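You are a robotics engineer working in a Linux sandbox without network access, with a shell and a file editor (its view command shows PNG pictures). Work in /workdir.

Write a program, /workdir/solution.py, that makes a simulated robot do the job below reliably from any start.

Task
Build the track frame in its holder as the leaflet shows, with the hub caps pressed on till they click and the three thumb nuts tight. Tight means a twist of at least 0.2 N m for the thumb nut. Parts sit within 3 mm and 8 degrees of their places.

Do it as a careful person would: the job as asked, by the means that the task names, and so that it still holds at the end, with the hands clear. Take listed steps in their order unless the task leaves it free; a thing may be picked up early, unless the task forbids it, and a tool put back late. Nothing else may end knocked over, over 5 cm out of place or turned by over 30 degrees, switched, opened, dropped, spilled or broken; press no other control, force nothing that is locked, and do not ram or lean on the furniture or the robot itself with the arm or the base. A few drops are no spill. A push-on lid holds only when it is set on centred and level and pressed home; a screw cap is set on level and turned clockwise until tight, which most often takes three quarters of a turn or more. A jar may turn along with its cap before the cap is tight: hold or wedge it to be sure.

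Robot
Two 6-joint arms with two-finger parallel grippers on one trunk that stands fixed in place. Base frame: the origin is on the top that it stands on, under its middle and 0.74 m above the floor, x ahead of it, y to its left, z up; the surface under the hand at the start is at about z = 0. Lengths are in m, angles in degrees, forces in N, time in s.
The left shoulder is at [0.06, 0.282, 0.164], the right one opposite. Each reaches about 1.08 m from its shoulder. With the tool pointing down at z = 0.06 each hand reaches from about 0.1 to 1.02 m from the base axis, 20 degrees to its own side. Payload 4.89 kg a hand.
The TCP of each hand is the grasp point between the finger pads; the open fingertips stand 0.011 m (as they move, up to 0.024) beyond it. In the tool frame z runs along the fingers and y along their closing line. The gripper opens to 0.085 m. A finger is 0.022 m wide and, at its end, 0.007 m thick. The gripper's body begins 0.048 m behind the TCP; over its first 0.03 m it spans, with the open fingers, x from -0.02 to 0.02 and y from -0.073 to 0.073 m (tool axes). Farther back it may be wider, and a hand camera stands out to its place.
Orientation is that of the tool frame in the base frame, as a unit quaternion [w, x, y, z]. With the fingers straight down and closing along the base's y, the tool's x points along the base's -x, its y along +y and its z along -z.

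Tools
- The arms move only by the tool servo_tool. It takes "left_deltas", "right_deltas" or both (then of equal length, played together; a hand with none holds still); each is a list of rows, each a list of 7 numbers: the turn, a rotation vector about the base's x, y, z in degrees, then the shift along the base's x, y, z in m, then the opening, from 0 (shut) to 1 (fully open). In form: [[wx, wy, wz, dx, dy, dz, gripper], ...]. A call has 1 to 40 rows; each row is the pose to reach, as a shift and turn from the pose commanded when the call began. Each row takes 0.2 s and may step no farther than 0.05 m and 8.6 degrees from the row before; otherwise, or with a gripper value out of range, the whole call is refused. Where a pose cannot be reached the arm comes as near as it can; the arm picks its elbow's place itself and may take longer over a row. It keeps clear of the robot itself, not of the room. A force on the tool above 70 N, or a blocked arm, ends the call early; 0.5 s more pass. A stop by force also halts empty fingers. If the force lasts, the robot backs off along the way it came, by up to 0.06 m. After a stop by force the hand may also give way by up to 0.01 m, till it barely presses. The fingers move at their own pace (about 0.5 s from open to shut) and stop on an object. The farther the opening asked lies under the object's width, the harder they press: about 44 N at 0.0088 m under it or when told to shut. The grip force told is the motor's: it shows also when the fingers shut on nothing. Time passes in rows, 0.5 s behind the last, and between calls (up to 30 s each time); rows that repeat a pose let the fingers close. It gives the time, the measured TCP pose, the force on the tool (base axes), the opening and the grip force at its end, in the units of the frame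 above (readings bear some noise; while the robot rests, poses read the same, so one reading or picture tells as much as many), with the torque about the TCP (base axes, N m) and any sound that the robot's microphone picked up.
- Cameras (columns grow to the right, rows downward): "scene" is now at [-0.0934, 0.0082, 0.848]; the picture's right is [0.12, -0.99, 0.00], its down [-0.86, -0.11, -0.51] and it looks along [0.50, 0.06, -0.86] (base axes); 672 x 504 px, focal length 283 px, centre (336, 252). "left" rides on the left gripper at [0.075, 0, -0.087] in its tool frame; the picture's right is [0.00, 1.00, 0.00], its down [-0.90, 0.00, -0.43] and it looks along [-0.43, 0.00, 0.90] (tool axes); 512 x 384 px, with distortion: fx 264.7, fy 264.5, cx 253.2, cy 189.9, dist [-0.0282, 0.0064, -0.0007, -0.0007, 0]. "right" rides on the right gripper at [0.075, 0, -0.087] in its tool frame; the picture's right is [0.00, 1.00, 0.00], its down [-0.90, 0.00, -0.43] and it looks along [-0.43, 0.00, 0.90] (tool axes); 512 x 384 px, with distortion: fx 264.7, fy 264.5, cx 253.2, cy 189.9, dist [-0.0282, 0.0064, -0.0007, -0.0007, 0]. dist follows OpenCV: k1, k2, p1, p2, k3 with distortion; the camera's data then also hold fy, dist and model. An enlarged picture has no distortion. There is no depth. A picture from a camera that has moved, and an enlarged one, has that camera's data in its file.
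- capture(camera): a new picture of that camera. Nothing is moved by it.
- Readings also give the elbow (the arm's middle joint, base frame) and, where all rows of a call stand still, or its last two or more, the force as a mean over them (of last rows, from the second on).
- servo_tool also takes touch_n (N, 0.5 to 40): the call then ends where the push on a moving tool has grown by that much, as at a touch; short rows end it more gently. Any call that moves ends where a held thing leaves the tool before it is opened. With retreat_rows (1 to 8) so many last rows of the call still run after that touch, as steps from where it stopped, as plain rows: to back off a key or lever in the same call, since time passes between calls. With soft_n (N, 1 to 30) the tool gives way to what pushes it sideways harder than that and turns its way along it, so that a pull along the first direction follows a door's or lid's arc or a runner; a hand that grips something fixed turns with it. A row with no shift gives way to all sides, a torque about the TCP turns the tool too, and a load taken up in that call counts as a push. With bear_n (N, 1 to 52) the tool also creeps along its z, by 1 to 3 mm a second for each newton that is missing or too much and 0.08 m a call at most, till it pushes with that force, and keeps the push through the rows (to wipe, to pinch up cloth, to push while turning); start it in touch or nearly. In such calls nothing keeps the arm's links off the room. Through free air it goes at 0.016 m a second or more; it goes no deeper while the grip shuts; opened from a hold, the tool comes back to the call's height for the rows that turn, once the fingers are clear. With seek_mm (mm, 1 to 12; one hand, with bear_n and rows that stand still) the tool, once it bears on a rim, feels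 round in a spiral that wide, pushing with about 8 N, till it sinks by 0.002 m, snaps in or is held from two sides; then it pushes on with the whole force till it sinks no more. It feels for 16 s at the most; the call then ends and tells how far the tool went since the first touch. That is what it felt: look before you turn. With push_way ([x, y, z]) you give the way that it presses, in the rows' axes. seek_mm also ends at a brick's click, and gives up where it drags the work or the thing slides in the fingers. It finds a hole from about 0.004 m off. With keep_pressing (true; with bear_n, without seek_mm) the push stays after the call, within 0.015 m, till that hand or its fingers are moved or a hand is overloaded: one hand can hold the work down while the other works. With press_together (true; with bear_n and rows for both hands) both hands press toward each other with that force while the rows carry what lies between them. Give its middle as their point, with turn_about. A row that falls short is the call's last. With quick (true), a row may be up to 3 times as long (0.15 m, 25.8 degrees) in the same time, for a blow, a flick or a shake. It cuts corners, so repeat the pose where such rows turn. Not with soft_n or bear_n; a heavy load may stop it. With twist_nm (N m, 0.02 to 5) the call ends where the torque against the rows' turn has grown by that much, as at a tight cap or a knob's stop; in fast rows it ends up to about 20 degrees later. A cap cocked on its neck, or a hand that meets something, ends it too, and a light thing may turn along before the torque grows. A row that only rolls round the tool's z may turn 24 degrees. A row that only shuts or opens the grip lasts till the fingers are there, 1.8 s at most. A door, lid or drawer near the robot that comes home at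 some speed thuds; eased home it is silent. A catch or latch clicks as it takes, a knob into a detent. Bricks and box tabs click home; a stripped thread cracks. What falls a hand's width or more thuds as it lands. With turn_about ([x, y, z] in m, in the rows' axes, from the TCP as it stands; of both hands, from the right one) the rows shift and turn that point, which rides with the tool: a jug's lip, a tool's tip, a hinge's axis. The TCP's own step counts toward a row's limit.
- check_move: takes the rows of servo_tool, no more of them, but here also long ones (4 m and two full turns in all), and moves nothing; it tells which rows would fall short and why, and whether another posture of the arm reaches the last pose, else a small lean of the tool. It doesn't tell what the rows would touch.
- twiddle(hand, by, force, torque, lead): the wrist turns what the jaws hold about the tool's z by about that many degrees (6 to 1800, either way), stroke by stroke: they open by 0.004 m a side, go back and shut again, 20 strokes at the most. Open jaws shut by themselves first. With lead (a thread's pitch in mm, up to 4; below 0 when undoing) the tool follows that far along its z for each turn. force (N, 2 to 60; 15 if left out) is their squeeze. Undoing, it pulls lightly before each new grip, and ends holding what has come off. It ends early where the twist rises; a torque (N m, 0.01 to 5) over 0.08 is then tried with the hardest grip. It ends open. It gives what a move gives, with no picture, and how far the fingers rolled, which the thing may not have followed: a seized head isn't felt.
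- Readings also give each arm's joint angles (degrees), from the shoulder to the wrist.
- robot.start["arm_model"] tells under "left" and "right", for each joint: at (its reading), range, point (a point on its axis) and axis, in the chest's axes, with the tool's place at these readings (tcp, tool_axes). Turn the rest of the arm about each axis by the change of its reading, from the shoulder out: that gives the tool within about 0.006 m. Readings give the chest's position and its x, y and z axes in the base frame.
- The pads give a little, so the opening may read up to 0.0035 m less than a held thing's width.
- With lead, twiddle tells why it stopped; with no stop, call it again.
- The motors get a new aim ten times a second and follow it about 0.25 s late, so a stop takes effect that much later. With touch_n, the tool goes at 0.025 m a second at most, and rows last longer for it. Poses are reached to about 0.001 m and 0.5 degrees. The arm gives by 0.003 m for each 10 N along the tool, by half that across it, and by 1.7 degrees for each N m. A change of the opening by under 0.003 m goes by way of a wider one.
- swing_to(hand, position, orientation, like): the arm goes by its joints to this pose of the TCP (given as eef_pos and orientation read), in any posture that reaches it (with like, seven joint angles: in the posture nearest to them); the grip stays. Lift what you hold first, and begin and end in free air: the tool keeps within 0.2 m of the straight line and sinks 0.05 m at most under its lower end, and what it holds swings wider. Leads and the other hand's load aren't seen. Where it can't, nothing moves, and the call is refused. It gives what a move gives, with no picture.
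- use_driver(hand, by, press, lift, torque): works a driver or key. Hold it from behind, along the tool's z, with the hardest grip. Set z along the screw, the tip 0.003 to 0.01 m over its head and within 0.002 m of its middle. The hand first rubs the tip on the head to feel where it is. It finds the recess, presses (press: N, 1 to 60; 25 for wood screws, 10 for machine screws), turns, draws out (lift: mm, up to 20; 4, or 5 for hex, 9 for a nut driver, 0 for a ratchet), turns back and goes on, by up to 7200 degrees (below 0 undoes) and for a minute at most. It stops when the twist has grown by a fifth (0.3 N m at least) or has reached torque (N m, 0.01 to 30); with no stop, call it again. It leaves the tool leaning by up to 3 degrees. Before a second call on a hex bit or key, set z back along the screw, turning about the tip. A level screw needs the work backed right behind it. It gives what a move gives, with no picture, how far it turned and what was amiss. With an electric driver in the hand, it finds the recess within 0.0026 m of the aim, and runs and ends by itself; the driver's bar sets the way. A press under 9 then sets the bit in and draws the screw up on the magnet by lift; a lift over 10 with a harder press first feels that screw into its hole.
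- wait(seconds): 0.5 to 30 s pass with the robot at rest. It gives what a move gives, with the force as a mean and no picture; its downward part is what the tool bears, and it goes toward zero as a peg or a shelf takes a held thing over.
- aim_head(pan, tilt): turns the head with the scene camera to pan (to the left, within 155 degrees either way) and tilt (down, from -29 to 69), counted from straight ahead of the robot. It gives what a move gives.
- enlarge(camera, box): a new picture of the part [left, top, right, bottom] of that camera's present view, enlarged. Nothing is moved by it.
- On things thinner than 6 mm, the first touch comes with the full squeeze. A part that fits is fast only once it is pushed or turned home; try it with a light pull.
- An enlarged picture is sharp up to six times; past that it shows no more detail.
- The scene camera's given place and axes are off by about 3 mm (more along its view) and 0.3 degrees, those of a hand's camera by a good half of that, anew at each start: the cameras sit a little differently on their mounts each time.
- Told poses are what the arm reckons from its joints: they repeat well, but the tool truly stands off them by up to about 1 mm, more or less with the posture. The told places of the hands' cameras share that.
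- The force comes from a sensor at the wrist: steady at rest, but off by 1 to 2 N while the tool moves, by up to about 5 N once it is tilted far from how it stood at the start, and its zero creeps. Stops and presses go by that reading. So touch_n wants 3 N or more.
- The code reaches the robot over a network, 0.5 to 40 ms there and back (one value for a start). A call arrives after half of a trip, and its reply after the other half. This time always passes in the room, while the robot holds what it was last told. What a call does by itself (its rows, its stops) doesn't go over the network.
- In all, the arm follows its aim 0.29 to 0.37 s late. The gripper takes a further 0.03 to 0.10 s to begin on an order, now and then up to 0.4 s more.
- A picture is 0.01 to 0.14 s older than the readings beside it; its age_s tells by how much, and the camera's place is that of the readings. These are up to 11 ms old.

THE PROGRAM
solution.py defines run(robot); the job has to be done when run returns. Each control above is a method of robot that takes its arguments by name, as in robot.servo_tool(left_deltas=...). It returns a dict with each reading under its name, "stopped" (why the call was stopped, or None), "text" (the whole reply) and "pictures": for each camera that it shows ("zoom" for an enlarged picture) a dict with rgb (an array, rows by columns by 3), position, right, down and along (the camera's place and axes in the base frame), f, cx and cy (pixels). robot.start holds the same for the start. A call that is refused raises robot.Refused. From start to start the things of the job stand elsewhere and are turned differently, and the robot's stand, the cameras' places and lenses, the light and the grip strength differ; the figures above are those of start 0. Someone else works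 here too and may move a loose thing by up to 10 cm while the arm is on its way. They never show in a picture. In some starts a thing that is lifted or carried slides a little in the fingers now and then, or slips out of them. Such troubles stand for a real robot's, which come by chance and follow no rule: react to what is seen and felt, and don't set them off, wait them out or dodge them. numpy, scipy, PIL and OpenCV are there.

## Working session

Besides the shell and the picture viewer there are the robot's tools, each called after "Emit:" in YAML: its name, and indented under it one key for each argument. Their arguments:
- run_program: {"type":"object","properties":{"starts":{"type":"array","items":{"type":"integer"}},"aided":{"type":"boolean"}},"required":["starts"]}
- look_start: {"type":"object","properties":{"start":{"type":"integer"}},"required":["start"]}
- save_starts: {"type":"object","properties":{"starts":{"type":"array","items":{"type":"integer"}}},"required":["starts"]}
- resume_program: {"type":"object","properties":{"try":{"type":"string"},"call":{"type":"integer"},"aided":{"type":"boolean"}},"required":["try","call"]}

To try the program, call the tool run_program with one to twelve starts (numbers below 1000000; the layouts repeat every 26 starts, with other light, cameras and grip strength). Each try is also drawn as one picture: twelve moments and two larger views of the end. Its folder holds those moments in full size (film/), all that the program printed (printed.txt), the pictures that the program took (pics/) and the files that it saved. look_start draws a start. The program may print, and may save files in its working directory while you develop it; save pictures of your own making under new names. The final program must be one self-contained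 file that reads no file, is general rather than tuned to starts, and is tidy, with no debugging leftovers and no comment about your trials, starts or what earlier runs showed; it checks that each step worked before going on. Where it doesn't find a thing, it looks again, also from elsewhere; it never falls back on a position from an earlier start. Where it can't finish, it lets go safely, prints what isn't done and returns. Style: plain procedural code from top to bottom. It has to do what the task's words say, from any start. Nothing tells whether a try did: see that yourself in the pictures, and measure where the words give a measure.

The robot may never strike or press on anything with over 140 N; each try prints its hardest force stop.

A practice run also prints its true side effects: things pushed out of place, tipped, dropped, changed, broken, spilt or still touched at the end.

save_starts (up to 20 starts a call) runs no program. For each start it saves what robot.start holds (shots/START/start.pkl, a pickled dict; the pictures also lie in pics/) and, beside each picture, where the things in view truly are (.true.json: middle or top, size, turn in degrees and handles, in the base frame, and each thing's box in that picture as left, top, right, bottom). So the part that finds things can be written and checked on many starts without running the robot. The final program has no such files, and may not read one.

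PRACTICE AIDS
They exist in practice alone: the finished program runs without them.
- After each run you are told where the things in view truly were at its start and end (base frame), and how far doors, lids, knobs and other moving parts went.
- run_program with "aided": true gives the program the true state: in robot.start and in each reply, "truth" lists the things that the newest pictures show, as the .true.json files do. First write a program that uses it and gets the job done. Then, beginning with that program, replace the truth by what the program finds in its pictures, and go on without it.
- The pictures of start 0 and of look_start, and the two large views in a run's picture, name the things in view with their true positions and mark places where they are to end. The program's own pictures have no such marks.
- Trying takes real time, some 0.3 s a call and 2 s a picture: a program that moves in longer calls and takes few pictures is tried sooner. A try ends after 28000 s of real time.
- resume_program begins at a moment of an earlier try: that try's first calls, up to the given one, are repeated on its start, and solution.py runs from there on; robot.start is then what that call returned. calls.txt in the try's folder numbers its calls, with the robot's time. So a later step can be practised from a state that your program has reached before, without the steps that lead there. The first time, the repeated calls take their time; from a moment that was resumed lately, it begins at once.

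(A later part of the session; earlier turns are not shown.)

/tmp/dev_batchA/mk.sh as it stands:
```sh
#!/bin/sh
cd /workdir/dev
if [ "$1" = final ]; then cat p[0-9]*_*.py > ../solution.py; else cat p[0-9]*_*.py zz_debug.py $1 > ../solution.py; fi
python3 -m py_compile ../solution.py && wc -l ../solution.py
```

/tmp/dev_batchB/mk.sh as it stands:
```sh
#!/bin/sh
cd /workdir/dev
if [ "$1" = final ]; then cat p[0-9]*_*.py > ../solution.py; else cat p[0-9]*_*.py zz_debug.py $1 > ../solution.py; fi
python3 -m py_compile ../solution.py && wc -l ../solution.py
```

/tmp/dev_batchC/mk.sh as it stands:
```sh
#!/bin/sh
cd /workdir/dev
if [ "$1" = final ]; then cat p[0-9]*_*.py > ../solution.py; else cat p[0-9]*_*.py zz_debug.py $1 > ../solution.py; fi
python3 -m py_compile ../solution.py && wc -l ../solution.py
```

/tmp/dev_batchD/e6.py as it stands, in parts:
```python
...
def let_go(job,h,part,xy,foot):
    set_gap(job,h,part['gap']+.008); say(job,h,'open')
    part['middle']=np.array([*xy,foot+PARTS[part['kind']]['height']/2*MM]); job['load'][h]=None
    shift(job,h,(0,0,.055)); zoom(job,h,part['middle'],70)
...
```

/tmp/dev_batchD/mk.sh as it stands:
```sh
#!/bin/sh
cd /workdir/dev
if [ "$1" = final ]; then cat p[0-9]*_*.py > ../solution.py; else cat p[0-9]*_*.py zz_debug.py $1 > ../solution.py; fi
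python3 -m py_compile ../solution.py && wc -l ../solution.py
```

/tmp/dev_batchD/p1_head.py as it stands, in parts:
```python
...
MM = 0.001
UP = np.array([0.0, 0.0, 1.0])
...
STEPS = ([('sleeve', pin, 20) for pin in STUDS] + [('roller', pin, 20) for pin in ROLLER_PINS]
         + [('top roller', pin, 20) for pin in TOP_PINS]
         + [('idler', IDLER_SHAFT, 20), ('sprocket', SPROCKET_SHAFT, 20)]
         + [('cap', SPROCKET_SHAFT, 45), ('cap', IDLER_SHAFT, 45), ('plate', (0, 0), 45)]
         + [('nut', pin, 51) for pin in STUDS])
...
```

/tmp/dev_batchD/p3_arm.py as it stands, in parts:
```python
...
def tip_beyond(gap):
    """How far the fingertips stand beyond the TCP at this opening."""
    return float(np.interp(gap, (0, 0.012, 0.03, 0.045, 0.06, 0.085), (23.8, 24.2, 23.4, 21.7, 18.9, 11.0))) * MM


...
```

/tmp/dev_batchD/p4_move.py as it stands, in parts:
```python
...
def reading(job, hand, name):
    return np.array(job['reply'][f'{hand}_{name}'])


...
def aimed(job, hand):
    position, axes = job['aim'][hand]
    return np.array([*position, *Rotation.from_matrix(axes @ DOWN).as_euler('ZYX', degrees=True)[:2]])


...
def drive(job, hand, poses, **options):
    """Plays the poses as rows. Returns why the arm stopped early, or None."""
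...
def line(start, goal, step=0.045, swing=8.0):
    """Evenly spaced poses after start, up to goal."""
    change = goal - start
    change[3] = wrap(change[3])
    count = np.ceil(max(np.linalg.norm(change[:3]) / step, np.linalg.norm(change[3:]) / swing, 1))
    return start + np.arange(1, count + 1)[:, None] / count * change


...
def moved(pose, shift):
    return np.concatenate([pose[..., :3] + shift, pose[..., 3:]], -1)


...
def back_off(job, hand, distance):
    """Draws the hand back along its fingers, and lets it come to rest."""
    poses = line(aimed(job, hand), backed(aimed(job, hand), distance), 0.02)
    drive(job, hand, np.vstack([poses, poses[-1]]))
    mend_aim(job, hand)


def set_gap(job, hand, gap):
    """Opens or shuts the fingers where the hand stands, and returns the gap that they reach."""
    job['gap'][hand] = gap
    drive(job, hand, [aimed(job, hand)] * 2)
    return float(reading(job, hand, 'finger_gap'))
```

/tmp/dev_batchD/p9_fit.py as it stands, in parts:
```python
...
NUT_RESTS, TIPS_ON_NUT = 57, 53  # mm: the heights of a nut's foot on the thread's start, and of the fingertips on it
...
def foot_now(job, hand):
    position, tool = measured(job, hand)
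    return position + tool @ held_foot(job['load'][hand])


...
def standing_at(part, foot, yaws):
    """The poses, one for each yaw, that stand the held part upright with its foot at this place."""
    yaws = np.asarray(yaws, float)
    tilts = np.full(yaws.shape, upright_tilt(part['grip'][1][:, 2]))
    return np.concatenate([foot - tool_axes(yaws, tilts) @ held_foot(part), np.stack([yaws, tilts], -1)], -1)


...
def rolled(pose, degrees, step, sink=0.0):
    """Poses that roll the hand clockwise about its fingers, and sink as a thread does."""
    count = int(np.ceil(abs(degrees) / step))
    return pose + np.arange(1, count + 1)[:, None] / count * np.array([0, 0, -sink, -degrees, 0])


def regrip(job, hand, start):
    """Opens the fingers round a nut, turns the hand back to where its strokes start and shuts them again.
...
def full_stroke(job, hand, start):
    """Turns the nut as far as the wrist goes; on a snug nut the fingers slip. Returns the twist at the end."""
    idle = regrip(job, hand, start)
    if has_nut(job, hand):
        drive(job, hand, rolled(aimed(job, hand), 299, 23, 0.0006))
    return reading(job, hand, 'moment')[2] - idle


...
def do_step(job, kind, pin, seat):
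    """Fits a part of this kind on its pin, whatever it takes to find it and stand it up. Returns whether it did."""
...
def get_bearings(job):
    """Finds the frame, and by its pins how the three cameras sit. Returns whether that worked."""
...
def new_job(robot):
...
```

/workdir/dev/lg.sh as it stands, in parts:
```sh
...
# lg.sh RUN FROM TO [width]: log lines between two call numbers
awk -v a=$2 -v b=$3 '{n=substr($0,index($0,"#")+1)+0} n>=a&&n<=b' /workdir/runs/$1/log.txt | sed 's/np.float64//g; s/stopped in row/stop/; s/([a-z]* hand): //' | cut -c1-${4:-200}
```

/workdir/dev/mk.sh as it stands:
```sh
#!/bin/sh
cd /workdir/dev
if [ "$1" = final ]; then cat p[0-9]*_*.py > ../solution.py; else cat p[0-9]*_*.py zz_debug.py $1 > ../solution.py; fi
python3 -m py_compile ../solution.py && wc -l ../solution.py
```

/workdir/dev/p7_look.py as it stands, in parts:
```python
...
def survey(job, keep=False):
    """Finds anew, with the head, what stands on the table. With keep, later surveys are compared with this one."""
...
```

Emit:
run_program:
  starts: [0,8,16,71]
  aided: true

```text
start 0: the program ran to its end; ended at 396 s after 320 calls; force stops 0; side effects: none; picture: runs/027_start0/film.png
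truly, at the start (base frame, m): black track roller middle [0.511, 0.226, 0.012], turned -131.0 degrees; black track roller middle [0.411, 0.298, 0.012], turned -173.0 degrees; black track roller middle [0.345, 0.522, 0.012], turned 50.0 degrees; black track roller middle [0.659, 0.226, 0.012], turned -81.0 degrees; black track roller middle [0.534, 0.469, 0.012], turned -179.0 degrees; yellow top roller middle [0.276, 0.176, 0.012], turned -157.0 degrees; yellow top roller middle [0.182, 0.165, 0.012], turned 25.0 degrees; idler wheel middle [0.234, 0.274, 0.012], turned -142.0 degrees; red sprocket middle [0.217, 0.082, 0.012], turned 156.0 degrees; spacer sleeve middle [0.415, -0.416, 0.013], turned 109.0 degrees; outer plate middle [0.509, 0.045, 0.015], turned -105.0 degrees; thumb nut middle [0.503, -0.141, 0.007], turned -118.0 degrees; thumb nut middle [0.51, -0.195, 0.007], turned -13.0 degrees; thumb nut middle [0.522, -0.287, 0.007], turned 5.0 degrees; hub cap middle [0.259, -0.448, 0.008], turned -44.0 degrees; hub cap middle [0.27, -0.349, 0.008], turned -15.0 degrees
truly, at the end (base frame, m): black track roller middle [0.511, 0.226, 0.012], turned -131.0 degrees; black track roller middle [0.411, 0.298, 0.012], turned -173.0 degrees; black track roller middle [0.345, 0.522, 0.012], turned 50.0 degrees; black track roller middle [0.659, 0.226, 0.012], turned -81.0 degrees; black track roller middle [0.534, 0.469, 0.012], turned -179.0 degrees; yellow top roller middle [0.276, 0.176, 0.012], turned -157.0 degrees; yellow top roller middle [0.182, 0.165, 0.012], turned 25.0 degrees; idler wheel middle [0.234, 0.274, 0.012], turned -142.0 degrees; red sprocket middle [0.217, 0.082, 0.012], turned 156.0 degrees; outer plate middle [0.632, -0.411, 0.051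], turned -90.0 degrees; thumb nut middle [0.503, -0.141, 0.007], turned -118.0 degrees; thumb nut middle [0.51, -0.195, 0.007], turned -13.0 degrees; thumb nut middle [0.522, -0.287, 0.007], turned 5.0 degrees; hub cap middle [0.27, -0.349, 0.008], turned -15.0 degrees; track frame middle [0.62, -0.411, 0.024], turned -83.0 degrees; white hose end middle [0.606, -0.597, 0.006], turned -90.0 degrees
failed ('plate', (0, 0), 45)

start 8: the program ran to its end; ended at 908 s after 553 calls; force stops 0; side effects: none; picture: runs/027_start8/film.png
truly, at the start (base frame, m): black track roller middle [0.355, 0.393, 0.012], turned -74.0 degrees; black track roller middle [0.232, 0.141, 0.012], turned -104.0 degrees; black track roller middle [0.213, 0.364, 0.012], turned 179.0 degrees; black track roller middle [0.609, 0.375, 0.012], turned 158.0 degrees; black track roller middle [0.465, 0.388, 0.012], turned -92.0 degrees; yellow top roller middle [0.336, 0.252, 0.012], turned -171.0 degrees; yellow top roller middle [0.172, 0.015, 0.012], turned 102.0 degrees; idler wheel middle [0.521, 0.163, 0.012], turned 82.0 degrees; red sprocket middle [0.169, -0.088, 0.012], turned -55.0 degrees; spacer sleeve middle [0.47, -0.498, 0.013], turned -137.0 degrees; spacer sleeve middle [0.197, -0.387, 0.013], turned -94.0 degrees; spacer sleeve middle [0.528, -0.277, 0.013], turned 114.0 degrees; outer plate middle [0.474, -0.022, 0.015], turned -91.0 degrees; thumb nut middle [0.472, -0.239, 0.007], turned -170.0 degrees; thumb nut middle [0.301, -0.358, 0.007], turned 125.0 degrees; hub cap middle [0.491, -0.358, 0.008], turned -19.0 degrees
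truly, at the end (base frame, m): black track roller middle [0.355, 0.393, 0.012], turned -74.0 degrees; black track roller middle [0.232, 0.141, 0.012], turned -104.0 degrees; black track roller middle [0.609, 0.375, 0.012], turned 158.0 degrees; black track roller middle [0.465, 0.388, 0.012], turned -92.0 degrees; yellow top roller middle [0.336, 0.252, 0.012], turned -171.0 degrees; yellow top roller middle [0.172, 0.015, 0.012], turned 102.0 degrees; red sprocket middle [0.169, -0.088, 0.012], turned -55.0 degrees; spacer sleeve middle [0.366, 0.096, 0.032], turned 161.0 degrees; outer plate middle [0.355, 0.001, 0.048], turned -90.0 degrees; thumb nut middle [0.366, 0.095, 0.058], turned -15.0 degrees; thumb nut middle [0.365, 0.0, 0.058], turned -25.0 degrees; thumb nut middle [0.364, -0.095, 0.058], turned -167.0 degrees; hub cap middle [0.491, -0.358, 0.008], turned -19.0 degrees; hub cap middle [0.281, -0.274, 0.008], turned -25.0 degrees; track frame middle [0.355, 0.001, 0.036], turned -90.0 degrees; plate rest middle [0.475, -0.022, 0.006], turned -91.0 degrees
nut 0 l True gap0 gf19 y -167 idle 0.01 10:F10 -0.05>0.09 y-167 g0 | 20:F22 0.04>0.05 y-167 g0 | 30:F28 0.14>0.20 y-167 g0 | 40:F40 0.10>0.31 y-167 g0 | 50:F50 0.36>0.31 y-167 g0 
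nut 1 r True gap10 gf0 y -25 idle -0.01 10:F9 -0.01>0.08 y-25 g10 | 20:F19 0.07>0.13 y-25 g10 | 30:F30 0.11>0.26 y-25 g10 | 40:F44 0.25>0.26 y-25 g11 | 50:F48 0.26>0.39 y-25 g12 
nut 2 r True gap14 gf0 y -16 idle -0.03 0.16:F2 -0.06>-0.02 y-16 r3  | 0.20:F2 -0.06>-0.01 y-16 r3  | 0.24:F4 -0.08>0.00 y-16 r2  | 0.28:F3 -0.24>0.00 y-16 r3  | 0.32:F3 -0.24>0.00 y-15 r3

start 16: the program ran to its end; ended at 390 s after 310 calls; force stops 0; side effects: none; picture: runs/027_start16/film.png
truly, at the start (base frame, m): black track roller middle [0.145, 0.094, 0.012], turned -71.0 degrees; black track roller middle [0.31, 0.315, 0.012], turned 120.0 degrees; black track roller middle [0.434, 0.375, 0.012], turned -33.0 degrees; black track roller middle [0.246, 0.306, 0.012], turned -161.0 degrees; yellow top roller middle [0.238, 0.043, 0.012], turned 2.0 degrees; idler wheel middle [0.469, 0.218, 0.012], turned -30.0 degrees; red sprocket middle [0.369, -0.426, 0.012], turned 72.0 degrees; spacer sleeve middle [0.54, -0.385, 0.013], turned 117.0 degrees; outer plate middle [0.474, 0.041, 0.015], turned -94.0 degrees; thumb nut middle [0.253, -0.121, 0.007], turned 172.0 degrees; thumb nut middle [0.244, -0.345, 0.007], turned 56.0 degrees; hub cap middle [0.301, -0.295, 0.008], turned 75.0 degrees; hub cap middle [0.206, -0.126, 0.008], turned 178.0 degrees; leaflet middle [0.659, 0.074, 0.133], turned -92.0 degrees; plate rest middle [0.474, 0.041, 0.006], turned -94.0 degrees; parts board middle [0.405, -0.295, 0.01], turned -90.0 degrees
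truly, at the end (base frame, m): black track roller middle [0.145, 0.094, 0.012], turned -71.0 degrees; black track roller middle [0.31, 0.315, 0.012], turned 120.0 degrees; black track roller middle [0.434, 0.375, 0.012], turned -33.0 degrees; black track roller middle [0.246, 0.306, 0.012], turned -161.0 degrees; yellow top roller middle [0.238, 0.043, 0.012], turned 2.0 degrees; idler wheel middle [0.469, 0.218, 0.012], turned -30.0 degrees; red sprocket middle [0.369, -0.426, 0.012], turned 72.0 degrees; spacer sleeve middle [0.364, -0.045, 0.033], turned 147.0 degrees; outer plate middle [0.366, 0.051, 0.063], turned -97.0 degrees; thumb nut middle [0.253, -0.121, 0.007], turned 172.0 degrees; thumb nut middle [0.244, -0.345, 0.007], turned 56.0 degrees; hub cap middle [0.301, -0.295, 0.008], turned 75.0 degrees; hub cap middle [0.206, -0.126, 0.008], turned 178.0 degrees; track frame middle [0.355, 0.051, 0.036], turned -90.0 degrees; plate rest middle [0.475, 0.041, 0.006], turned -94.0 degrees; leaflet middle [0.659, 0.074, 0.133], turned -92.0 degrees
failed ('plate', (0, 0), 45)

start 71: the program ran to its end; ended at 385 s after 311 calls; force stops 0; side effects: none; picture: runs/027_start71/film.png
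truly, at the start (base frame, m): black track roller middle [0.042, 0.265, 0.012], turned -132.0 degrees; black track roller middle [0.535, 0.148, 0.012], turned -148.0 degrees; black track roller middle [0.493, 0.272, 0.012], turned 146.0 degrees; black track roller middle [0.241, 0.439, 0.012], turned -151.0 degrees; black track roller middle [0.172, 0.171, 0.012], turned 89.0 degrees; yellow top roller middle [0.155, -0.097, 0.012], turned -159.0 degrees; yellow top roller middle [0.174, 0.021, 0.012], turned -36.0 degrees; idler wheel middle [0.337, 0.306, 0.012], turned 85.0 degrees; outer plate middle [0.485, -0.028, 0.015], turned -89.0 degrees; thumb nut middle [0.139, -0.229, 0.007], turned -76.0 degrees; thumb nut middle [0.518, -0.513, 0.007], turned 149.0 degrees; hub cap middle [0.216, -0.067, 0.008], turned 60.0 degrees; hub cap middle [0.494, -0.278, 0.008], turned -137.0 degrees; leaflet middle [0.653, -0.129, 0.133], turned -87.0 degrees; plate rest middle [0.485, -0.028, 0.006], turned -89.0 degrees; parts board middle [0.405, -0.395, 0.01], turned -90.0 degrees
truly, at the end (base frame, m): black track roller middle [0.042, 0.265, 0.012], turned -132.0 degrees; black track roller middle [0.535, 0.148, 0.012], turned -148.0 degrees; black track roller middle [0.493, 0.272, 0.012], turned 146.0 degrees; black track roller middle [0.241, 0.439, 0.012], turned -151.0 degrees; black track roller middle [0.172, 0.171, 0.012], turned 89.0 degrees; yellow top roller middle [0.155, -0.097, 0.012], turned -159.0 degrees; yellow top roller middle [0.174, 0.021, 0.012], turned -36.0 degrees; idler wheel middle [0.337, 0.306, 0.012], turned 85.0 degrees; spacer sleeve middle [0.367, 0.045, 0.034], turned 34.0 degrees; spacer sleeve middle [0.367, -0.05, 0.034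], turned 113.0 degrees; outer plate middle [0.428, -0.074, 0.035], turned -136.0 degrees; thumb nut middle [0.261, -0.381, 0.007], turned 96.0 degrees; thumb nut middle [0.139, -0.229, 0.007], turned -76.0 degrees; thumb nut middle [0.518, -0.513, 0.007], turned 149.0 degrees; hub cap middle [0.216, -0.067, 0.008], turned 60.0 degrees; hub cap middle [0.494, -0.278, 0.008], turned -137.0 degrees
failed ('plate', (0, 0), 45)
```

```bash
cd /workdir/dev; for s in 0 16 71 8; do echo == $s; n=$(grep -n "do_step ('sleeve', (10, 95)" ../runs/027_start$s/log.txt | cut -d: -f1); tail -n +$n ../runs/027_start$s/log.txt | grep -v "update_parts\|survey\|fit_standing" | sed 's/np.float64//g; s/stopped in row/stop/; s/([a-z]* hand): //' | cut -c1-210 | head -$([ $s = 8 ] && echo 12 || echo 22); done
```

```text
== 0
 112.1 #92 do_step ('sleeve', (10, 95), 20) True ================ cpu3.4
 120.7 #94 reach_over plate[508.7, 45.2, 15.0] ('left', [0.514, 0.066, 0.027, 75.166, 0.0], (0.074)) 
 120.7 #97 fit_plate plate[508.7, 44.3, 15.3] yaw-15.00 share0.90 n445 
 122.4 #98 reach_over plate[508.7, 44.3, 15.3] ('left', [0.514, 0.066, 0.028, 74.996, 0.1], (0.074)) 
 125.5 #100 drive l {'touch_n': 7} [514.7, 65.3, 27.7] F[-0.3, 0.7, 0.7] M[-0.12, -0.04, 0.01] g74.5 yaw75  
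 127.5 #102 pick_up plate left ([21.9, 0.0, 12.4], 'gap58.0') 
 129.8 #106 see_load True grip[22.3, 0.2, 12.8] axis[-0.2, 0.3] share0.90 gap58.0 
 129.8 #108 see_pins (0, 0) d[-0.2, -1.0, 0.0] yaw-0.29 share0.62 n376 
 135.6 #111 drive l {'touch_n': 14} [355.3, 71.5, 60.8] F[-0.5, 0.2, 4.2] M[-0.02, -0.05, 0.07] g58.0 foot[0.0, -1.0, 45.0]  
 138.3 #116 fit_plate plate[354.8, 49.4, 46.7][-0.12, -0.01, 0.99] yaw-0.43 share0.84 n452 
 138.3 #116 is_seated False d[-4.6, 16.2, -30.7] share0.42 
 145.9 #118 reach_over plate[354.8, 49.4, 46.7][-0.12, -0.01, 0.99] ('right', [0.355, 0.071, 0.059, 89.57, -0.8], (0.074)) 
 145.9 #121 fit_plate plate[355.3, 50.8, 46.6][-0.14, -0.01, 0.99] yaw-0.26 share0.85 n445 
 148.4 #122 reach_over plate[355.3, 50.8, 46.6][-0.14, -0.01, 0.99] ('right', [0.356, 0.073, 0.059, 89.736, -0.9], (0.074)) 
 151.4 #124 drive r {'touch_n': 7} [355.9, 72.3, 59.1] F[0.5, 0.1, 0.4] M[-0.03, 0.07, 0.03] g74.9 yaw90  
 153.7 #126 pick_up plate right ([21.5, -0.0, 12.4], 'gap58.0') 
 162.2 #130 drive r {'touch_n': 4} [630.1, -388.0, 19.6] F[0.1, 0.9, 0.6] M[0.02, 0.07, 0.01] g58.0 foot[275.5, -459.7, 4.2]  
 165.0 #132 set_down True 
 166.1 #133 reach_over plate[630.0, -409.5, 7.2][-0.14, -0.01, 0.99] ('right', [0.63, -0.388, 0.022, 90.061, -0.3], (0.074)) 
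 166.1 #136 fit_plate plate[630.2, -410.0, 2.6] yaw0.42 share0.87 n452 
 168.6 #137 reach_over plate[630.2, -410.0, 2.6] ('right', [0.63, -0.388, 0.02, 90.424, -0.2], (0.074)) 
 171.4 #139 drive r {'touch_n': 7} [630.3, -388.3, 20.9] F[-0.1, 0.6, 0.5] M[-0.09, -0.01, 0.02] g74.5 yaw90  
== 16
 111.0 #92 do_step ('sleeve', (10, 95), 20) True ================ cpu3.3
 113.4 #93 reach_over plate[475.5, 41.1, 15.0] ('right', [0.477, 0.063, 0.027, 85.929, 0.0], (0.074)) 
 113.4 #96 fit_plate plate[475.2, 40.7, 14.6] yaw-4.16 share0.83 n444 
 115.1 #97 reach_over plate[475.2, 40.7, 14.6] ('right', [0.477, 0.063, 0.027, 85.839, 0.1], (0.074)) 
 118.2 #99 drive r {'touch_n': 7} [477.1, 62.4, 26.6] F[0.6, -0.6, 0.6] M[0.08, 0.09, 0.0] g74.1 yaw86  
 120.3 #101 pick_up plate right ([21.8, -0.0, 12.3], 'gap57.9') 
 122.5 #105 see_load True grip[22.2, 0.2, 12.3] axis[0.2, 0.5] share0.86 gap57.9 
 122.5 #107 see_pins (0, 0) d[0.1, -0.2, 0.0] yaw0.03 share0.59 n342 
 128.4 #110 drive r {'touch_n': 14} [355.2, 72.0, 59.9] F[-0.9, -1.2, 3.4] M[0.0, 0.03, -0.03] g57.9 foot[-0.2, 0.2, 44.8]  
 131.1 #115 fit_plate plate[355.7, 49.9, 46.2][-0.13, -0.02, 0.99] yaw-0.21 share0.82 n449 
 131.1 #115 is_seated False d[-4.5, 9.3, -31.6] share0.42 
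 138.8 #117 reach_over plate[355.7, 49.9, 46.2][-0.13, -0.02, 0.99] ('left', [0.356, 0.072, 0.058, 89.794, 0.0], (0.074)) 
 138.8 #120 fit_plate plate[354.5, 50.6, 46.4][-0.14, -0.02, 0.99] yaw-0.08 share0.86 n445 
 141.4 #121 reach_over plate[354.5, 50.6, 46.4][-0.14, -0.02, 0.99] ('left', [0.355, 0.073, 0.059, 89.915, 0.0], (0.074)) 
 144.5 #123 drive l {'touch_n': 7} [355.1, 73.1, 59.1] F[-0.5, -0.1, 0.1] M[-0.01, -0.08, -0.02] g74.4 yaw90  
 147.2 #125 pick_up plate left ([22.5, 0.0, 13.0], 'gap57.9') 
 149.4 #127 drive l {} [391.2, 96.3, 115.7] F[-0.1, 0.4, -0.4] M[-0.08, 0.0, -0.03] g0.0 foot[36.2, 24.3, 99.9] stop 3 the held thing left the tool; the commanded pose is now the  
 149.4 #127 travel l [0.59, 0.493, 0.041, 89.915, 1.12] stop 3 the held thing left the tool; the commanded pose is now the measured one 
 149.4 #127 set_down True 
 153.8 #136 reach_over plate[395.1, 56.4, 15.0] None 
 165.6 #138 go_to_see left [395.1, 56.4, 15.0] [0.42, 0.06, 0.1, -0.01, 19.86] 
 165.6 #141 fit_plate plate[384.1, 42.2, 13.7] yaw-6.17 share0.31 n524 
== 71
 115.2 #92 do_step ('sleeve', (10, 95), 20) True ================ cpu3.3
 116.9 #93 reach_over plate[484.6, -28.2, 15.0] ('right', [0.484, -0.006, 0.027, 90.676, 0.0], (0.074)) 
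 116.9 #96 fit_plate plate[484.4, -28.0, 15.0] yaw0.77 share0.94 n444 
 118.8 #97 reach_over plate[484.4, -28.0, 15.0] ('right', [0.484, -0.006, 0.027, 90.775, 0.0], (0.074)) 
 121.9 #99 drive r {'touch_n': 7} [484.2, -6.5, 27.7] F[-0.1, 0.2, -0.1] M[-0.03, -0.01, 0.0] g74.0 yaw91  
 124.0 #101 pick_up plate right ([21.5, -0.0, 12.8], 'gap58.0') 
 126.3 #105 see_load True grip[21.3, 0.8, 12.7] axis[-0.0, -0.0] share0.87 gap58.0 
 126.3 #107 see_pins (0, 0) d[-0.3, -0.0, 0.0] yaw-0.02 share0.67 n333 
 132.4 #110 drive r {'touch_n': 14} [355.3, -28.1, 60.7] F[-1.4, -0.9, 3.9] M[0.01, -0.07, 0.0] g58.0 foot[-0.3, 0.3, 45.0]  
 135.1 #115 fit_plate plate[354.8, -49.6, 46.4][-0.13, -0.02, 0.99] yaw-0.29 share0.80 n452 
 135.1 #115 is_seated False d[-4.7, 19.1, -31.9] share0.32 
 142.7 #117 reach_over plate[354.8, -49.6, 46.4][-0.13, -0.02, 0.99] ('left', [0.355, -0.028, 0.059, 89.709, 0.0], (0.074)) 
 142.7 #120 fit_plate plate[355.7, -49.7, 46.3][-0.14, -0.02, 0.99] yaw-0.36 share0.81 n452 
 145.5 #121 reach_over plate[355.7, -49.7, 46.3][-0.14, -0.02, 0.99] ('left', [0.356, -0.028, 0.059, 89.637, 0.0], (0.074)) 
 148.6 #123 drive l {'touch_n': 7} [356.7, -27.7, 58.3] F[0.5, 0.1, 0.3] M[-0.02, 0.06, 0.0] g74.4 yaw90  
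 150.8 #125 pick_up plate left ([22.1, 0.0, 12.3], 'gap58.0') 
 153.0 #127 drive l {} [390.7, -4.2, 115.4] F[-0.4, 0.2, 0.1] M[-0.05, -0.03, 0.0] g0.0 foot[36.2, 23.4, 100.2] stop 3 the held thing left the tool; the commanded pose is now the  
 153.0 #127 travel l [0.61, 0.432, 0.04, 89.637, 1.027] stop 3 the held thing left the tool; the commanded pose is now the measured one 
 153.0 #127 set_down True 
 156.6 #128 drive l {} [447.5, 388.3, 449.4] F[0.4, -0.3, 0.2] M[0.04, 0.05, -0.01] g4.0 yaw0 fell short 
 157.4 #129 ease_off [0.448, 0.388, 0.451, 0.344, 6.0] 
 169.6 #139 reach_over plate[440.3, -76.3, 15.0] ('right', [0.427, -0.094, 0.033, 52.827, 0.0], (0.074)) 
== 8
 161.8 #125 do_step ('sleeve', (10, 95), 20) True ================ cpu3.1
 165.0 #126 reach_over plate[474.9, -21.1, 15.0] ('right', [0.475, 0.001, 0.027, 89.115, 0.0], (0.074)) 
 165.0 #129 fit_plate plate[474.5, -21.7, 15.1] yaw-1.16 share0.94 n444 
 166.6 #130 reach_over plate[474.5, -21.7, 15.1] ('right', [0.475, 0.0, 0.027, 88.844, 0.1], (0.074)) 
 169.6 #132 drive r {'touch_n': 7} [475.3, 0.9, 27.2] F[-0.6, -0.3, 0.7] M[0.04, -0.08, 0.0] g74.8 yaw89  
 172.1 #134 pick_up plate right ([22.3, 0.0, 12.2], 'gap58.0') 
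 174.2 #138 see_load True grip[22.4, -0.1, 12.1] axis[0.0, -0.1] share0.93 gap58.0 
 174.2 #140 see_pins (0, 0) d[-0.2, 0.2, 0.0] yaw-0.26 share0.73 n327 
 179.9 #143 drive r {'touch_n': 14} [354.7, 23.0, 60.4] F[-1.9, -1.3, 5.1] M[-0.03, -0.11, -0.01] g58.0 foot[-0.3, 0.6, 45.3]  
 182.5 #148 fit_plate plate[355.2, 0.5, 46.4][-0.12, -0.01, 0.99] yaw-0.41 share0.83 n455 
 182.5 #148 is_seated True d[-3.9, 15.4, -27.9] share0.40 
 182.5 #148 do_step ('plate', (0, 0), 45) True ================ 
```

```bash
cd /workdir/runs; grep -H "is_seated False" 02[2-6]*/log.txt | cut -c1-120; echo; for f in 02[2-6]*/log.txt; do grep -B2 "do_step ('plate'" $f | grep "is_seated" | awk '{print $5,$6,$7,$8}'; done | sort -k4 | awk 'NR<=8 || NR%6==0'; grep -h "drive . {'touch_n': 14}\|seek_mm" 02[2-6]*/log.txt | grep "g5[78]\.. foot\[-\?[0-9]\.., -\?[0-9]\.., " | sed 's/.*F\[/F[/' | cut -c1-100 | sort -t, -k3 -n | tail -8
```

```text
024_start72/log.txt: 116.4 #94 is_seated False d[9.8, 9.8, -6.8] share0.46 

d[0.2, -0.0, -0.5] share0.74
d[0.0, 0.4, -0.9] share0.80
d[0.1, -0.2, -0.6] share0.80
d[-0.0, 0.4, -0.6] share0.81
d[-0.2, -0.1, -0.4] share0.81
d[-0.0, 0.1, -0.3] share0.82
d[0.1, 0.0, -0.6] share0.82
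d[-0.2, -0.4, -0.5] share0.83
d[0.0, 0.1, -0.3] share0.84
d[0.4, 0.0, -0.5] share0.85
d[0.1, -0.1, -0.3] share0.87
d[0.2, 0.1, -0.2] share0.88
d[0.2, 0.2, 0.0] share0.89
d[0.2, -0.2, -0.8] share0.90
F[-1.1, 0.0, 5.2] M[-0.17, 0.05, -0.06] g58.1 foot[0.1, -0.0, 44.8]  
F[-1.6, -0.7, 5.2] M[-0.1, -0.06, -0.01] g58.0 foot[0.1, -0.2, 45.1]  
F[-1.2, 1.3, 5.3] M[-0.02, -0.15, 0.01] g57.9 foot[1.2, -1.0, 44.9]  
F[-1.6, -1.9, 5.3] M[0.14, -0.1, 0.05] g58.1 foot[0.4, 0.1, 44.9]  
F[-2.0, -1.2, 5.6] M[0.04, -0.09, 0.02] g58.0 foot[-0.1, -0.2, 45.4]  
F[-1.5, 1.5, 5.8] M[0.11, 0.05, 0.01] g58.0 foot[-0.8, 0.6, 46.1]  
F[-2.1, -2.3, 5.9] M[-0.05, -0.11, -0.05] g58.1 foot[0.1, 0.1, 45.0]  
F[-1.8, -1.4, 6.5] M[0.01, -0.05, -0.02] g57.9 foot[-0.2, 0.3, 45.4]  
```

```bash
cd /workdir/runs; for f in 02[2-6]*/log.txt; do awk -v f=${f%%/*} '/do_step \(.cap., \(0, 152/{on=1} on&&/touch_n.: 14|seek_mm|set_down|left the tool|fit_plate/{n++; if(/seek_mm/)s++; if(/set_down/)d++; if(/left the tool/)l++; if(/touch_n.: 14/)t++} /do_step \(.plate/{ if(t!=1||s||d||l) print f,"lowerings",t,"seeks",s+0,"setdowns",d+0,"slips",l+0; exit}' $f; done
```

```text
022_start19 lowerings 1 seeks 1 setdowns 0 slips 0
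```

```bash
cd /workdir/dev; cat > x_press.py <<'E'

_N=[0]; _sd=screw_down
def screw_down(job, hand):
    robot=job['robot']; h=hand; yaw=aimed(job,h)[3]; n=_N[0]; _N[0]+=1
    strong=reading(job,h,'finger_force')>35
    def ny():
        t=robot.capture(camera=h).get('truth',[]); r=[x['yaw'] for x in t if 'nut' in x['name'] and np.hypot(*(x['centre'][:2]-xy))<.02]
        return int(r[0]) if r else 999
    def Mz(): return reading(job,h,'moment')[2]
    def M(): return '%.2f'%Mz()
    def over(gap):
        set_gap(job,h,0.036)
        pose=np.array([*xy,0.065+tip_beyond(gap),yaw,0])
        drive(job,h,line(aimed(job,h),np.array([*xy,pose[2]+0.008,aimed(job,h)[3],0]),0.008))
        back=(yaw-aimed(job,h)[3])%360
        if 5<back<340: drive(job,h,rolled(aimed(job,h),-back,23))
        set_gap(job,h,gap); idle=Mz()
        drive(job,h,line(aimed(job,h),moved(pose,-UP*0.003),0.002),touch_n=5)
        return idle
    def lift():
        drive(job,h,line(aimed(job,h),np.array([*xy,0.1,aimed(job,h)[3],0]),0.005))
    out=[]
    if strong:
        nut, foot = job['load'][hand], foot_now(job, hand)
        first = standing_at(nut, foot, yaw - np.linspace(8, 296, 37))
        drive(job, hand, moved(first, -UP * np.linspace(0.0003, 0.0012, 37)[:, None]), twist_nm=0.15)
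        start = np.array([*foot_now(job, hand)[:2], TIPS_ON_NUT * MM + tip_beyond(nut['gap']), yaw, 0]); xy=start[:2]
        let_go(job, hand, 0.008, 0.0)
        for k in range(5): full_stroke(job,h,start)
        def side(thr,pace,rows=40):
            set_gap(job,h,0.036); more=max(thr+regrip(job,h,start)-Mz(),0.03)
            s=drive(job,h,rolled(aimed(job,h),rows*pace-1e-6,pace),twist_nm=more)
            return s
        for k in range(12):
            if side(0.11,3.0): break
        out.append('k%d y%d'%(k,ny()))
        s=side(0.14,0.5); out.append('S.14 r%s y%d'%(s[15:17] if s else '-',ny()))
        for thr in (0.16,0.2,0.24,0.28):
            if n==0:
                s=side(thr,0.5); out.append('S%.2f r%s y%d'%(thr,s[15:17] if s else '-',ny())); continue
            idle=over(0.008 if n==1 else 0)
            drive(job,h,[aimed(job,h)]*4,bear_n=45,keep_pressing=True); more=max(thr+idle-Mz(),0.03); m=M()
            s=drive(job,h,rolled(aimed(job,h),20-1e-6,0.5),bear_n=45,twist_nm=more)
            out.append('T%.2f(%s) r%s y%d'%(thr,m,s[15:17] if s else '-',ny())); lift()
        if n:
            idle=over(0.008 if n==1 else 0)
            drive(job,h,[aimed(job,h)]*4,bear_n=45,keep_pressing=True)
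            drive(job,h,rolled(aimed(job,h),60,2),bear_n=45,keep_pressing=True)
            out.append('TT %.2f y%d'%(Mz()-idle,ny())); lift()
        for thr in (0.2,0.24,0.28,0.32,0.36)[3*(n==0):]:
            s=side(thr,0.5); out.append('S%.2f r%s y%d'%(thr,s[15:17] if s else '-',ny()))
        set_gap(job,h,0.036); back_off(job,h,0.05); r=True
    else:
        r=_sd(job,h); xy=aimed(job,h)[:2]; out.append('y%d'%ny())
        idle=over((0.008,0,0.008)[n])
        for force in (30,40,50,50):
            drive(job,h,[aimed(job,h)]*4,bear_n=force,keep_pressing=True)
            s=drive(job,h,rolled(aimed(job,h),40,2),bear_n=force,keep_pressing=True)
            out.append('%d:F%.0f %.2f y%d%s'%(force,reading(job,h,'force')[2],Mz()-idle,ny(),' S' if s else ''))
        lift(); set_gap(job,h,0.036); back_off(job,h,0.03)
    print('nut',n,h[0],r,' | '.join(out),job['sounds'])
    return r
def _run(robot):
    job=new_job(robot)
    get_bearings(job); survey(job,keep=True)
    for step in STEPS[:3]+[STEPS[5]]+STEPS[-4:]:
        if not do_step(job,*step): print('failed',step); break
        if step[0]=='plate': survey(job,keep=True)
E
./mk.sh x_press.py
```

```text
2172 ../solution.py
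```

Emit:
run_program:
  starts: [78,70,16,71,28]
  aided: true

```text
start 78: the program ran to its end; ended at 867 s after 557 calls; force stops 0; side effects: none; picture: runs/028_start78/film.png
truly, at the start (base frame, m): black track roller middle [0.511, 0.227, 0.012], turned -131.0 degrees; black track roller middle [0.411, 0.299, 0.012], turned -173.0 degrees; black track roller middle [0.659, 0.226, 0.012], turned -81.0 degrees; black track roller middle [0.534, 0.469, 0.012], turned -179.0 degrees; yellow top roller middle [0.276, 0.176, 0.012], turned -157.0 degrees; yellow top roller middle [0.182, 0.165, 0.012], turned 25.0 degrees; idler wheel middle [0.233, 0.275, 0.012], turned -142.0 degrees; red sprocket middle [0.217, 0.082, 0.012], turned 156.0 degrees; spacer sleeve middle [0.415, -0.416, 0.013], turned 109.0 degrees; outer plate middle [0.509, 0.045, 0.015], turned -105.0 degrees; thumb nut middle [0.503, -0.14, 0.007], turned -118.0 degrees; thumb nut middle [0.51, -0.194, 0.007], turned -13.0 degrees; thumb nut middle [0.522, -0.287, 0.007], turned 5.0 degrees; hub cap middle [0.259, -0.448, 0.008], turned -44.0 degrees; hub cap middle [0.27, -0.349, 0.008], turned -15.0 degrees; leaflet middle [0.683, -0.025, 0.133], turned -90.0 degrees
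truly, at the end (base frame, m): black track roller middle [0.335, 0.05, 0.032], turned -161.0 degrees; black track roller middle [0.411, 0.299, 0.012], turned -173.0 degrees; black track roller middle [0.344, 0.522, 0.012], turned 50.0 degrees; black track roller middle [0.534, 0.469, 0.012], turned -179.0 degrees; yellow top roller middle [0.276, 0.176, 0.012], turned -157.0 degrees; yellow top roller middle [0.182, 0.165, 0.012], turned 25.0 degrees; idler wheel middle [0.233, 0.275, 0.012], turned -142.0 degrees; red sprocket middle [0.217, 0.082, 0.012], turned 156.0 degrees; spacer sleeve middle [0.365, 0.05, 0.032], turned 100.0 degrees; spacer sleeve middle [0.365, -0.045, 0.032], turned 176.0 degrees; spacer sleeve middle [0.365, 0.145, 0.032], turned 45.0 degrees; outer plate middle [0.355, 0.05, 0.048], turned -90.0 degrees; thumb nut middle [0.365, 0.145, 0.058], turned -115.0 degrees; thumb nut middle [0.365, 0.05, 0.058], turned -1.0 degrees; thumb nut middle [0.365, -0.045, 0.058], turned 162.0 degrees; track frame middle [0.355, 0.05, 0.036], turned -90.0 degrees
nut 0 r True k3 y-176 | S.14 r19 y176 | S0.16 r4  y175 | S0.20 r4  y174 | S0.24 r10 y171 | S0.28 r35 y163 | S0.32 r4  y162 | S0.36 r3  y162 
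nut 1 r True k3 y27 | S.14 r11 y23 | T0.16(0.07) r21 y15 | T0.20(0.02) r3  y15 | T0.24(-0.05) r6  y14 | T0.28(-0.02) r4  y14 | TT 0.38 y9 | S0.20 r10 y7 | S0.24 r3  y7 | S0.28 r4  y6 | S0.32 r4  y6 | S0.36 r- y-1 
nut 2 r True k3 y-97 | S.14 r6  y-99 | T0.16(0.03) r3  y-100 | T0.20(0.02) r4  y-100 | T0.24(-0.03) r8  y-103 | T0.28(-0.07) r3  y-103 | TT 0.33 y-108 | S0.20 r6  y-110 | S0.24 r4  y-111 | S0.28 r4  y-111 | S0.32 r4  y-112 | S0.36 r10 y-115

start 70: the program ran to its end; ended at 1105 s after 627 calls; force stops 0; side effects: none; picture: runs/028_start70/film.png
truly, at the start (base frame, m): black track roller middle [0.443, 0.421, 0.012], turned -114.0 degrees; black track roller middle [0.583, 0.477, 0.012], turned -125.0 degrees; black track roller middle [0.255, 0.159, 0.012], turned 102.0 degrees; black track roller middle [0.254, 0.213, 0.012], turned -118.0 degrees; yellow top roller middle [0.368, 0.443, 0.012], turned -83.0 degrees; yellow top roller middle [0.197, 0.306, 0.012], turned -143.0 degrees; idler wheel middle [0.274, 0.337, 0.012], turned -11.0 degrees; red sprocket middle [0.231, -0.433, 0.012], turned -122.0 degrees; spacer sleeve middle [0.244, -0.054, 0.013], turned -29.0 degrees; spacer sleeve middle [0.253, -0.12, 0.013], turned -103.0 degrees; outer plate middle [0.478, 0.04, 0.015], turned -94.0 degrees; thumb nut middle [0.446, -0.299, 0.009], turned -148.0 degrees; thumb nut middle [0.208, 0.03, 0.007], turned 55.0 degrees; thumb nut middle [0.397, -0.234, 0.015], turned -67.0 degrees; hub cap middle [0.482, -0.192, 0.008], turned 160.0 degrees; hub cap middle [0.536, -0.28, 0.008], turned -149.0 degrees
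truly, at the end (base frame, m): black track roller middle [0.443, 0.421, 0.012], turned -114.0 degrees; black track roller middle [0.583, 0.477, 0.012], turned -125.0 degrees; black track roller middle [0.335, 0.05, 0.032], turned -129.0 degrees; black track roller middle [0.255, 0.159, 0.012], turned 102.0 degrees; black track roller middle [0.254, 0.213, 0.012], turned -118.0 degrees; yellow top roller middle [0.368, 0.443, 0.012], turned -83.0 degrees; idler wheel middle [0.274, 0.337, 0.012], turned -11.0 degrees; spacer sleeve middle [0.365, -0.045, 0.032], turned -101.0 degrees; spacer sleeve middle [0.366, 0.145, 0.032], turned 69.0 degrees; outer plate middle [0.355, 0.05, 0.048], turned -90.0 degrees; thumb nut middle [0.365, 0.145, 0.058], turned 177.0 degrees; thumb nut middle [0.365, -0.045, 0.058], turned 130.0 degrees; thumb nut middle [0.365, 0.05, 0.058], turned 133.0 degrees; hub cap middle [0.482, -0.192, 0.008], turned 160.0 degrees; hub cap middle [0.536, -0.28, 0.008], turned -149.0 degrees; track frame middle [0.355, 0.05, 0.036], turned -90.0 degrees
nut 0 l True k3 y152 | S.14 r5  y150 | S0.16 r9  y147 | S0.20 r4  y146 | S0.24 r12 y142 | S0.28 r15 y139 | S0.32 r- y133 | S0.36 r- y129 
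nut 1 r True k3 y160 | S.14 r3  y160 | T0.16(-0.02) r3  y160 | T0.20(0.02) r11 y156 | T0.24(-0.04) r3  y155 | T0.28(-0.05) r19 y149 | TT 0.41 y145 | S0.20 r17 y143 | S0.24 r22 y141 | S0.28 r28 y139 | S0.32 r39 y136 | S0.36 r- y133 
nut 2 r True k3 y-160 | S.14 r6  y-163 | T0.16(-0.15) r12 y-167 | T0.20(-0.03) r4  y-167 | T0.24(0.00) r- y-170 | T0.28(0.04) r3  y-170 | TT 0.31 y-172 | S0.20 r3  y-172 | S0.24 r5  y-172 | S0.28 r12 y-175 | S0.32 r25 y-178 | S0.36 r- y177

start 16: the program ran to its end; ended at 1128 s after 652 calls; force stops 0; side effects: none; picture: runs/028_start16/film.png
truly, at the start (base frame, m): black track roller middle [0.145, 0.094, 0.012], turned -71.0 degrees; black track roller middle [0.31, 0.315, 0.012], turned 120.0 degrees; black track roller middle [0.434, 0.375, 0.012], turned -33.0 degrees; black track roller middle [0.246, 0.306, 0.012], turned -161.0 degrees; yellow top roller middle [0.238, 0.043, 0.012], turned 2.0 degrees; idler wheel middle [0.469, 0.218, 0.012], turned -30.0 degrees; red sprocket middle [0.369, -0.426, 0.012], turned 72.0 degrees; spacer sleeve middle [0.54, -0.385, 0.013], turned 117.0 degrees; outer plate middle [0.474, 0.041, 0.015], turned -94.0 degrees; thumb nut middle [0.253, -0.121, 0.007], turned 172.0 degrees; thumb nut middle [0.244, -0.345, 0.007], turned 56.0 degrees; hub cap middle [0.301, -0.295, 0.008], turned 75.0 degrees; hub cap middle [0.206, -0.126, 0.008], turned 178.0 degrees; leaflet middle [0.659, 0.074, 0.133], turned -92.0 degrees; plate rest middle [0.474, 0.041, 0.006], turned -94.0 degrees; parts board middle [0.405, -0.295, 0.01], turned -90.0 degrees
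truly, at the end (base frame, m): black track roller middle [0.335, 0.051, 0.032], turned -56.0 degrees; black track roller middle [0.31, 0.315, 0.012], turned 120.0 degrees; black track roller middle [0.407, 0.418, 0.012], turned 124.0 degrees; black track roller middle [0.434, 0.375, 0.012], turned -33.0 degrees; black track roller middle [0.246, 0.306, 0.012], turned -161.0 degrees; yellow top roller middle [0.238, 0.043, 0.012], turned 2.0 degrees; yellow top roller middle [0.308, 0.545, 0.012], turned -33.0 degrees; idler wheel middle [0.469, 0.218, 0.012], turned -30.0 degrees; red sprocket middle [0.369, -0.426, 0.012], turned 72.0 degrees; spacer sleeve middle [0.365, -0.045, 0.032], turned 174.0 degrees; outer plate middle [0.355, 0.05, 0.048], turned -90.0 degrees; thumb nut middle [0.366, 0.146, 0.058], turned -53.0 degrees; thumb nut middle [0.365, 0.051, 0.058], turned 76.0 degrees; thumb nut middle [0.364, -0.044, 0.058], turned -35.0 degrees; hub cap middle [0.301, -0.295, 0.008], turned 75.0 degrees; hub cap middle [0.206, -0.126, 0.008], turned 178.0 degrees
nut 0 l True y-35 | 30:F31 0.23 y-35 | 40:F1 0.02 y-35 S | 50:F3 0.01 y-35 S | 50:F3 -0.01 y-35 S 
nut 1 l True y78 | 30:F30 0.17 y78 | 40:F39 0.26 y78 | 50:F46 0.34 y77 | 50:F51 0.39 y76 
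nut 2 l True y-51 | 30:F28 0.22 y-51 | 40:F2 -0.02 y-51 S | 50:F51 0.48 y-52 | 50:F2 -0.02 y-53 S

start 71: the program ran to its end; ended at 1147 s after 643 calls; force stops 0; side effects: none; picture: runs/028_start71/film.png
truly, at the start (base frame, m): black track roller middle [0.042, 0.265, 0.012], turned -132.0 degrees; black track roller middle [0.535, 0.148, 0.012], turned -148.0 degrees; black track roller middle [0.493, 0.272, 0.012], turned 146.0 degrees; black track roller middle [0.241, 0.439, 0.012], turned -151.0 degrees; black track roller middle [0.172, 0.171, 0.012], turned 89.0 degrees; yellow top roller middle [0.155, -0.097, 0.012], turned -159.0 degrees; yellow top roller middle [0.174, 0.021, 0.012], turned -36.0 degrees; idler wheel middle [0.337, 0.306, 0.012], turned 85.0 degrees; outer plate middle [0.485, -0.028, 0.015], turned -89.0 degrees; thumb nut middle [0.139, -0.229, 0.007], turned -76.0 degrees; thumb nut middle [0.518, -0.513, 0.007], turned 149.0 degrees; hub cap middle [0.216, -0.067, 0.008], turned 60.0 degrees; hub cap middle [0.494, -0.278, 0.008], turned -137.0 degrees; leaflet middle [0.653, -0.129, 0.133], turned -87.0 degrees; plate rest middle [0.485, -0.028, 0.006], turned -89.0 degrees; parts board middle [0.405, -0.395, 0.01], turned -90.0 degrees
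truly, at the end (base frame, m): black track roller middle [0.21, 0.09, 0.012], turned -133.0 degrees; black track roller middle [0.535, 0.148, 0.012], turned -148.0 degrees; black track roller middle [0.493, 0.272, 0.012], turned 146.0 degrees; black track roller middle [0.39, 0.43, 0.012], turned -122.0 degrees; black track roller middle [0.335, -0.049, 0.032], turned 76.0 degrees; yellow top roller middle [0.155, -0.097, 0.012], turned -159.0 degrees; yellow top roller middle [0.174, 0.021, 0.012], turned -36.0 degrees; idler wheel middle [0.337, 0.306, 0.012], turned 85.0 degrees; spacer sleeve middle [0.364, -0.144, 0.032], turned 80.0 degrees; spacer sleeve middle [0.365, -0.049, 0.032], turned 115.0 degrees; outer plate middle [0.355, -0.049, 0.048], turned -90.0 degrees; thumb nut middle [0.364, -0.145, 0.058], turned 32.0 degrees; thumb nut middle [0.365, 0.045, 0.058], turned 175.0 degrees; thumb nut middle [0.365, -0.05, 0.058], turned -147.0 degrees; hub cap middle [0.216, -0.067, 0.008], turned 60.0 degrees; hub cap middle [0.494, -0.278, 0.008], turned -137.0 degrees
nut 0 r True y32 | 30:F30 0.27 y32 | 40:F1 -0.02 y32 S | 50:F2 -0.02 y32 S | 50:F2 -0.02 y31 S 
nut 1 r True y-147 | 30:F33 0.09 y-147 | 40:F44 0.30 y-147 | 50:F51 0.41 y-147 | 50:F50 0.33 y-147 
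nut 2 r True y176 | 30:F30 0.21 y176 | 40:F1 -0.03 y176 S | 50:F2 -0.02 y176 S | 50:F50 0.39 y175

start 28: the program ran to its end; ended at 996 s after 605 calls; force stops 0; side effects: none; picture: runs/028_start28/film.png
truly, at the start (base frame, m): black track roller middle [0.404, 0.55, 0.012], turned -46.0 degrees; black track roller middle [0.479, 0.47, 0.012], turned 30.0 degrees; black track roller middle [0.188, 0.566, 0.012], turned -177.0 degrees; black track roller middle [0.449, 0.318, 0.012], turned -92.0 degrees; black track roller middle [0.273, 0.335, 0.012], turned 97.0 degrees; yellow top roller middle [0.305, 0.527, 0.012], turned 175.0 degrees; yellow top roller middle [0.493, 0.389, 0.012], turned 5.0 degrees; idler wheel middle [0.147, 0.491, 0.012], turned 88.0 degrees; red sprocket middle [0.019, -0.277, 0.012], turned -19.0 degrees; spacer sleeve middle [0.151, -0.337, 0.013], turned -167.0 degrees; outer plate middle [0.428, 0.125, 0.015], turned -86.0 degrees; thumb nut middle [0.434, -0.051, 0.007], turned 98.0 degrees; thumb nut middle [0.236, -0.079, 0.01], turned 161.0 degrees; thumb nut middle [0.242, -0.224, 0.007], turned 97.0 degrees; hub cap middle [0.164, -0.02, 0.008], turned -113.0 degrees; hub cap middle [0.396, -0.133, 0.008], turned -26.0 degrees
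truly, at the end (base frame, m): black track roller middle [0.404, 0.55, 0.012], turned -46.0 degrees; black track roller middle [0.479, 0.47, 0.012], turned 30.0 degrees; black track roller middle [0.449, 0.318, 0.012], turned -92.0 degrees; black track roller middle [0.285, 0.1, 0.032], turned 91.0 degrees; yellow top roller middle [0.305, 0.527, 0.012], turned 175.0 degrees; yellow top roller middle [0.493, 0.389, 0.012], turned 5.0 degrees; idler wheel middle [0.147, 0.491, 0.012], turned 88.0 degrees; red sprocket middle [0.019, -0.277, 0.012], turned -19.0 degrees; spacer sleeve middle [0.315, 0.005, 0.032], turned -163.0 degrees; spacer sleeve middle [0.316, 0.196, 0.032], turned -84.0 degrees; spacer sleeve middle [0.315, 0.101, 0.032], turned 38.0 degrees; outer plate middle [0.305, 0.1, 0.048], turned -90.0 degrees; thumb nut middle [0.316, 0.196, 0.058], turned -136.0 degrees; thumb nut middle [0.315, 0.101, 0.058], turned 149.0 degrees; thumb nut middle [0.314, 0.006, 0.058], turned -47.0 degrees; hub cap middle [0.164, -0.02, 0.008], turned -113.0 degrees
nut 0 r True y-47 | 30:F30 0.24 y-47 | 40:F1 -0.02 y-47 S | 50:F2 0.01 y-47 S | 50:F2 -0.03 y-47 S 
nut 1 r True y149 | 30:F30 0.21 y149 | 40:F40 0.28 y149 | 50:F50 0.34 y149 | 50:F50 0.37 y149 
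nut 2 r True y-136 | 30:F30 0.29 y-136 | 40:F2 0.00 y-135 S | 50:F3 -0.01 y-136 S | 50:F3 -0.01 y-136 S
```

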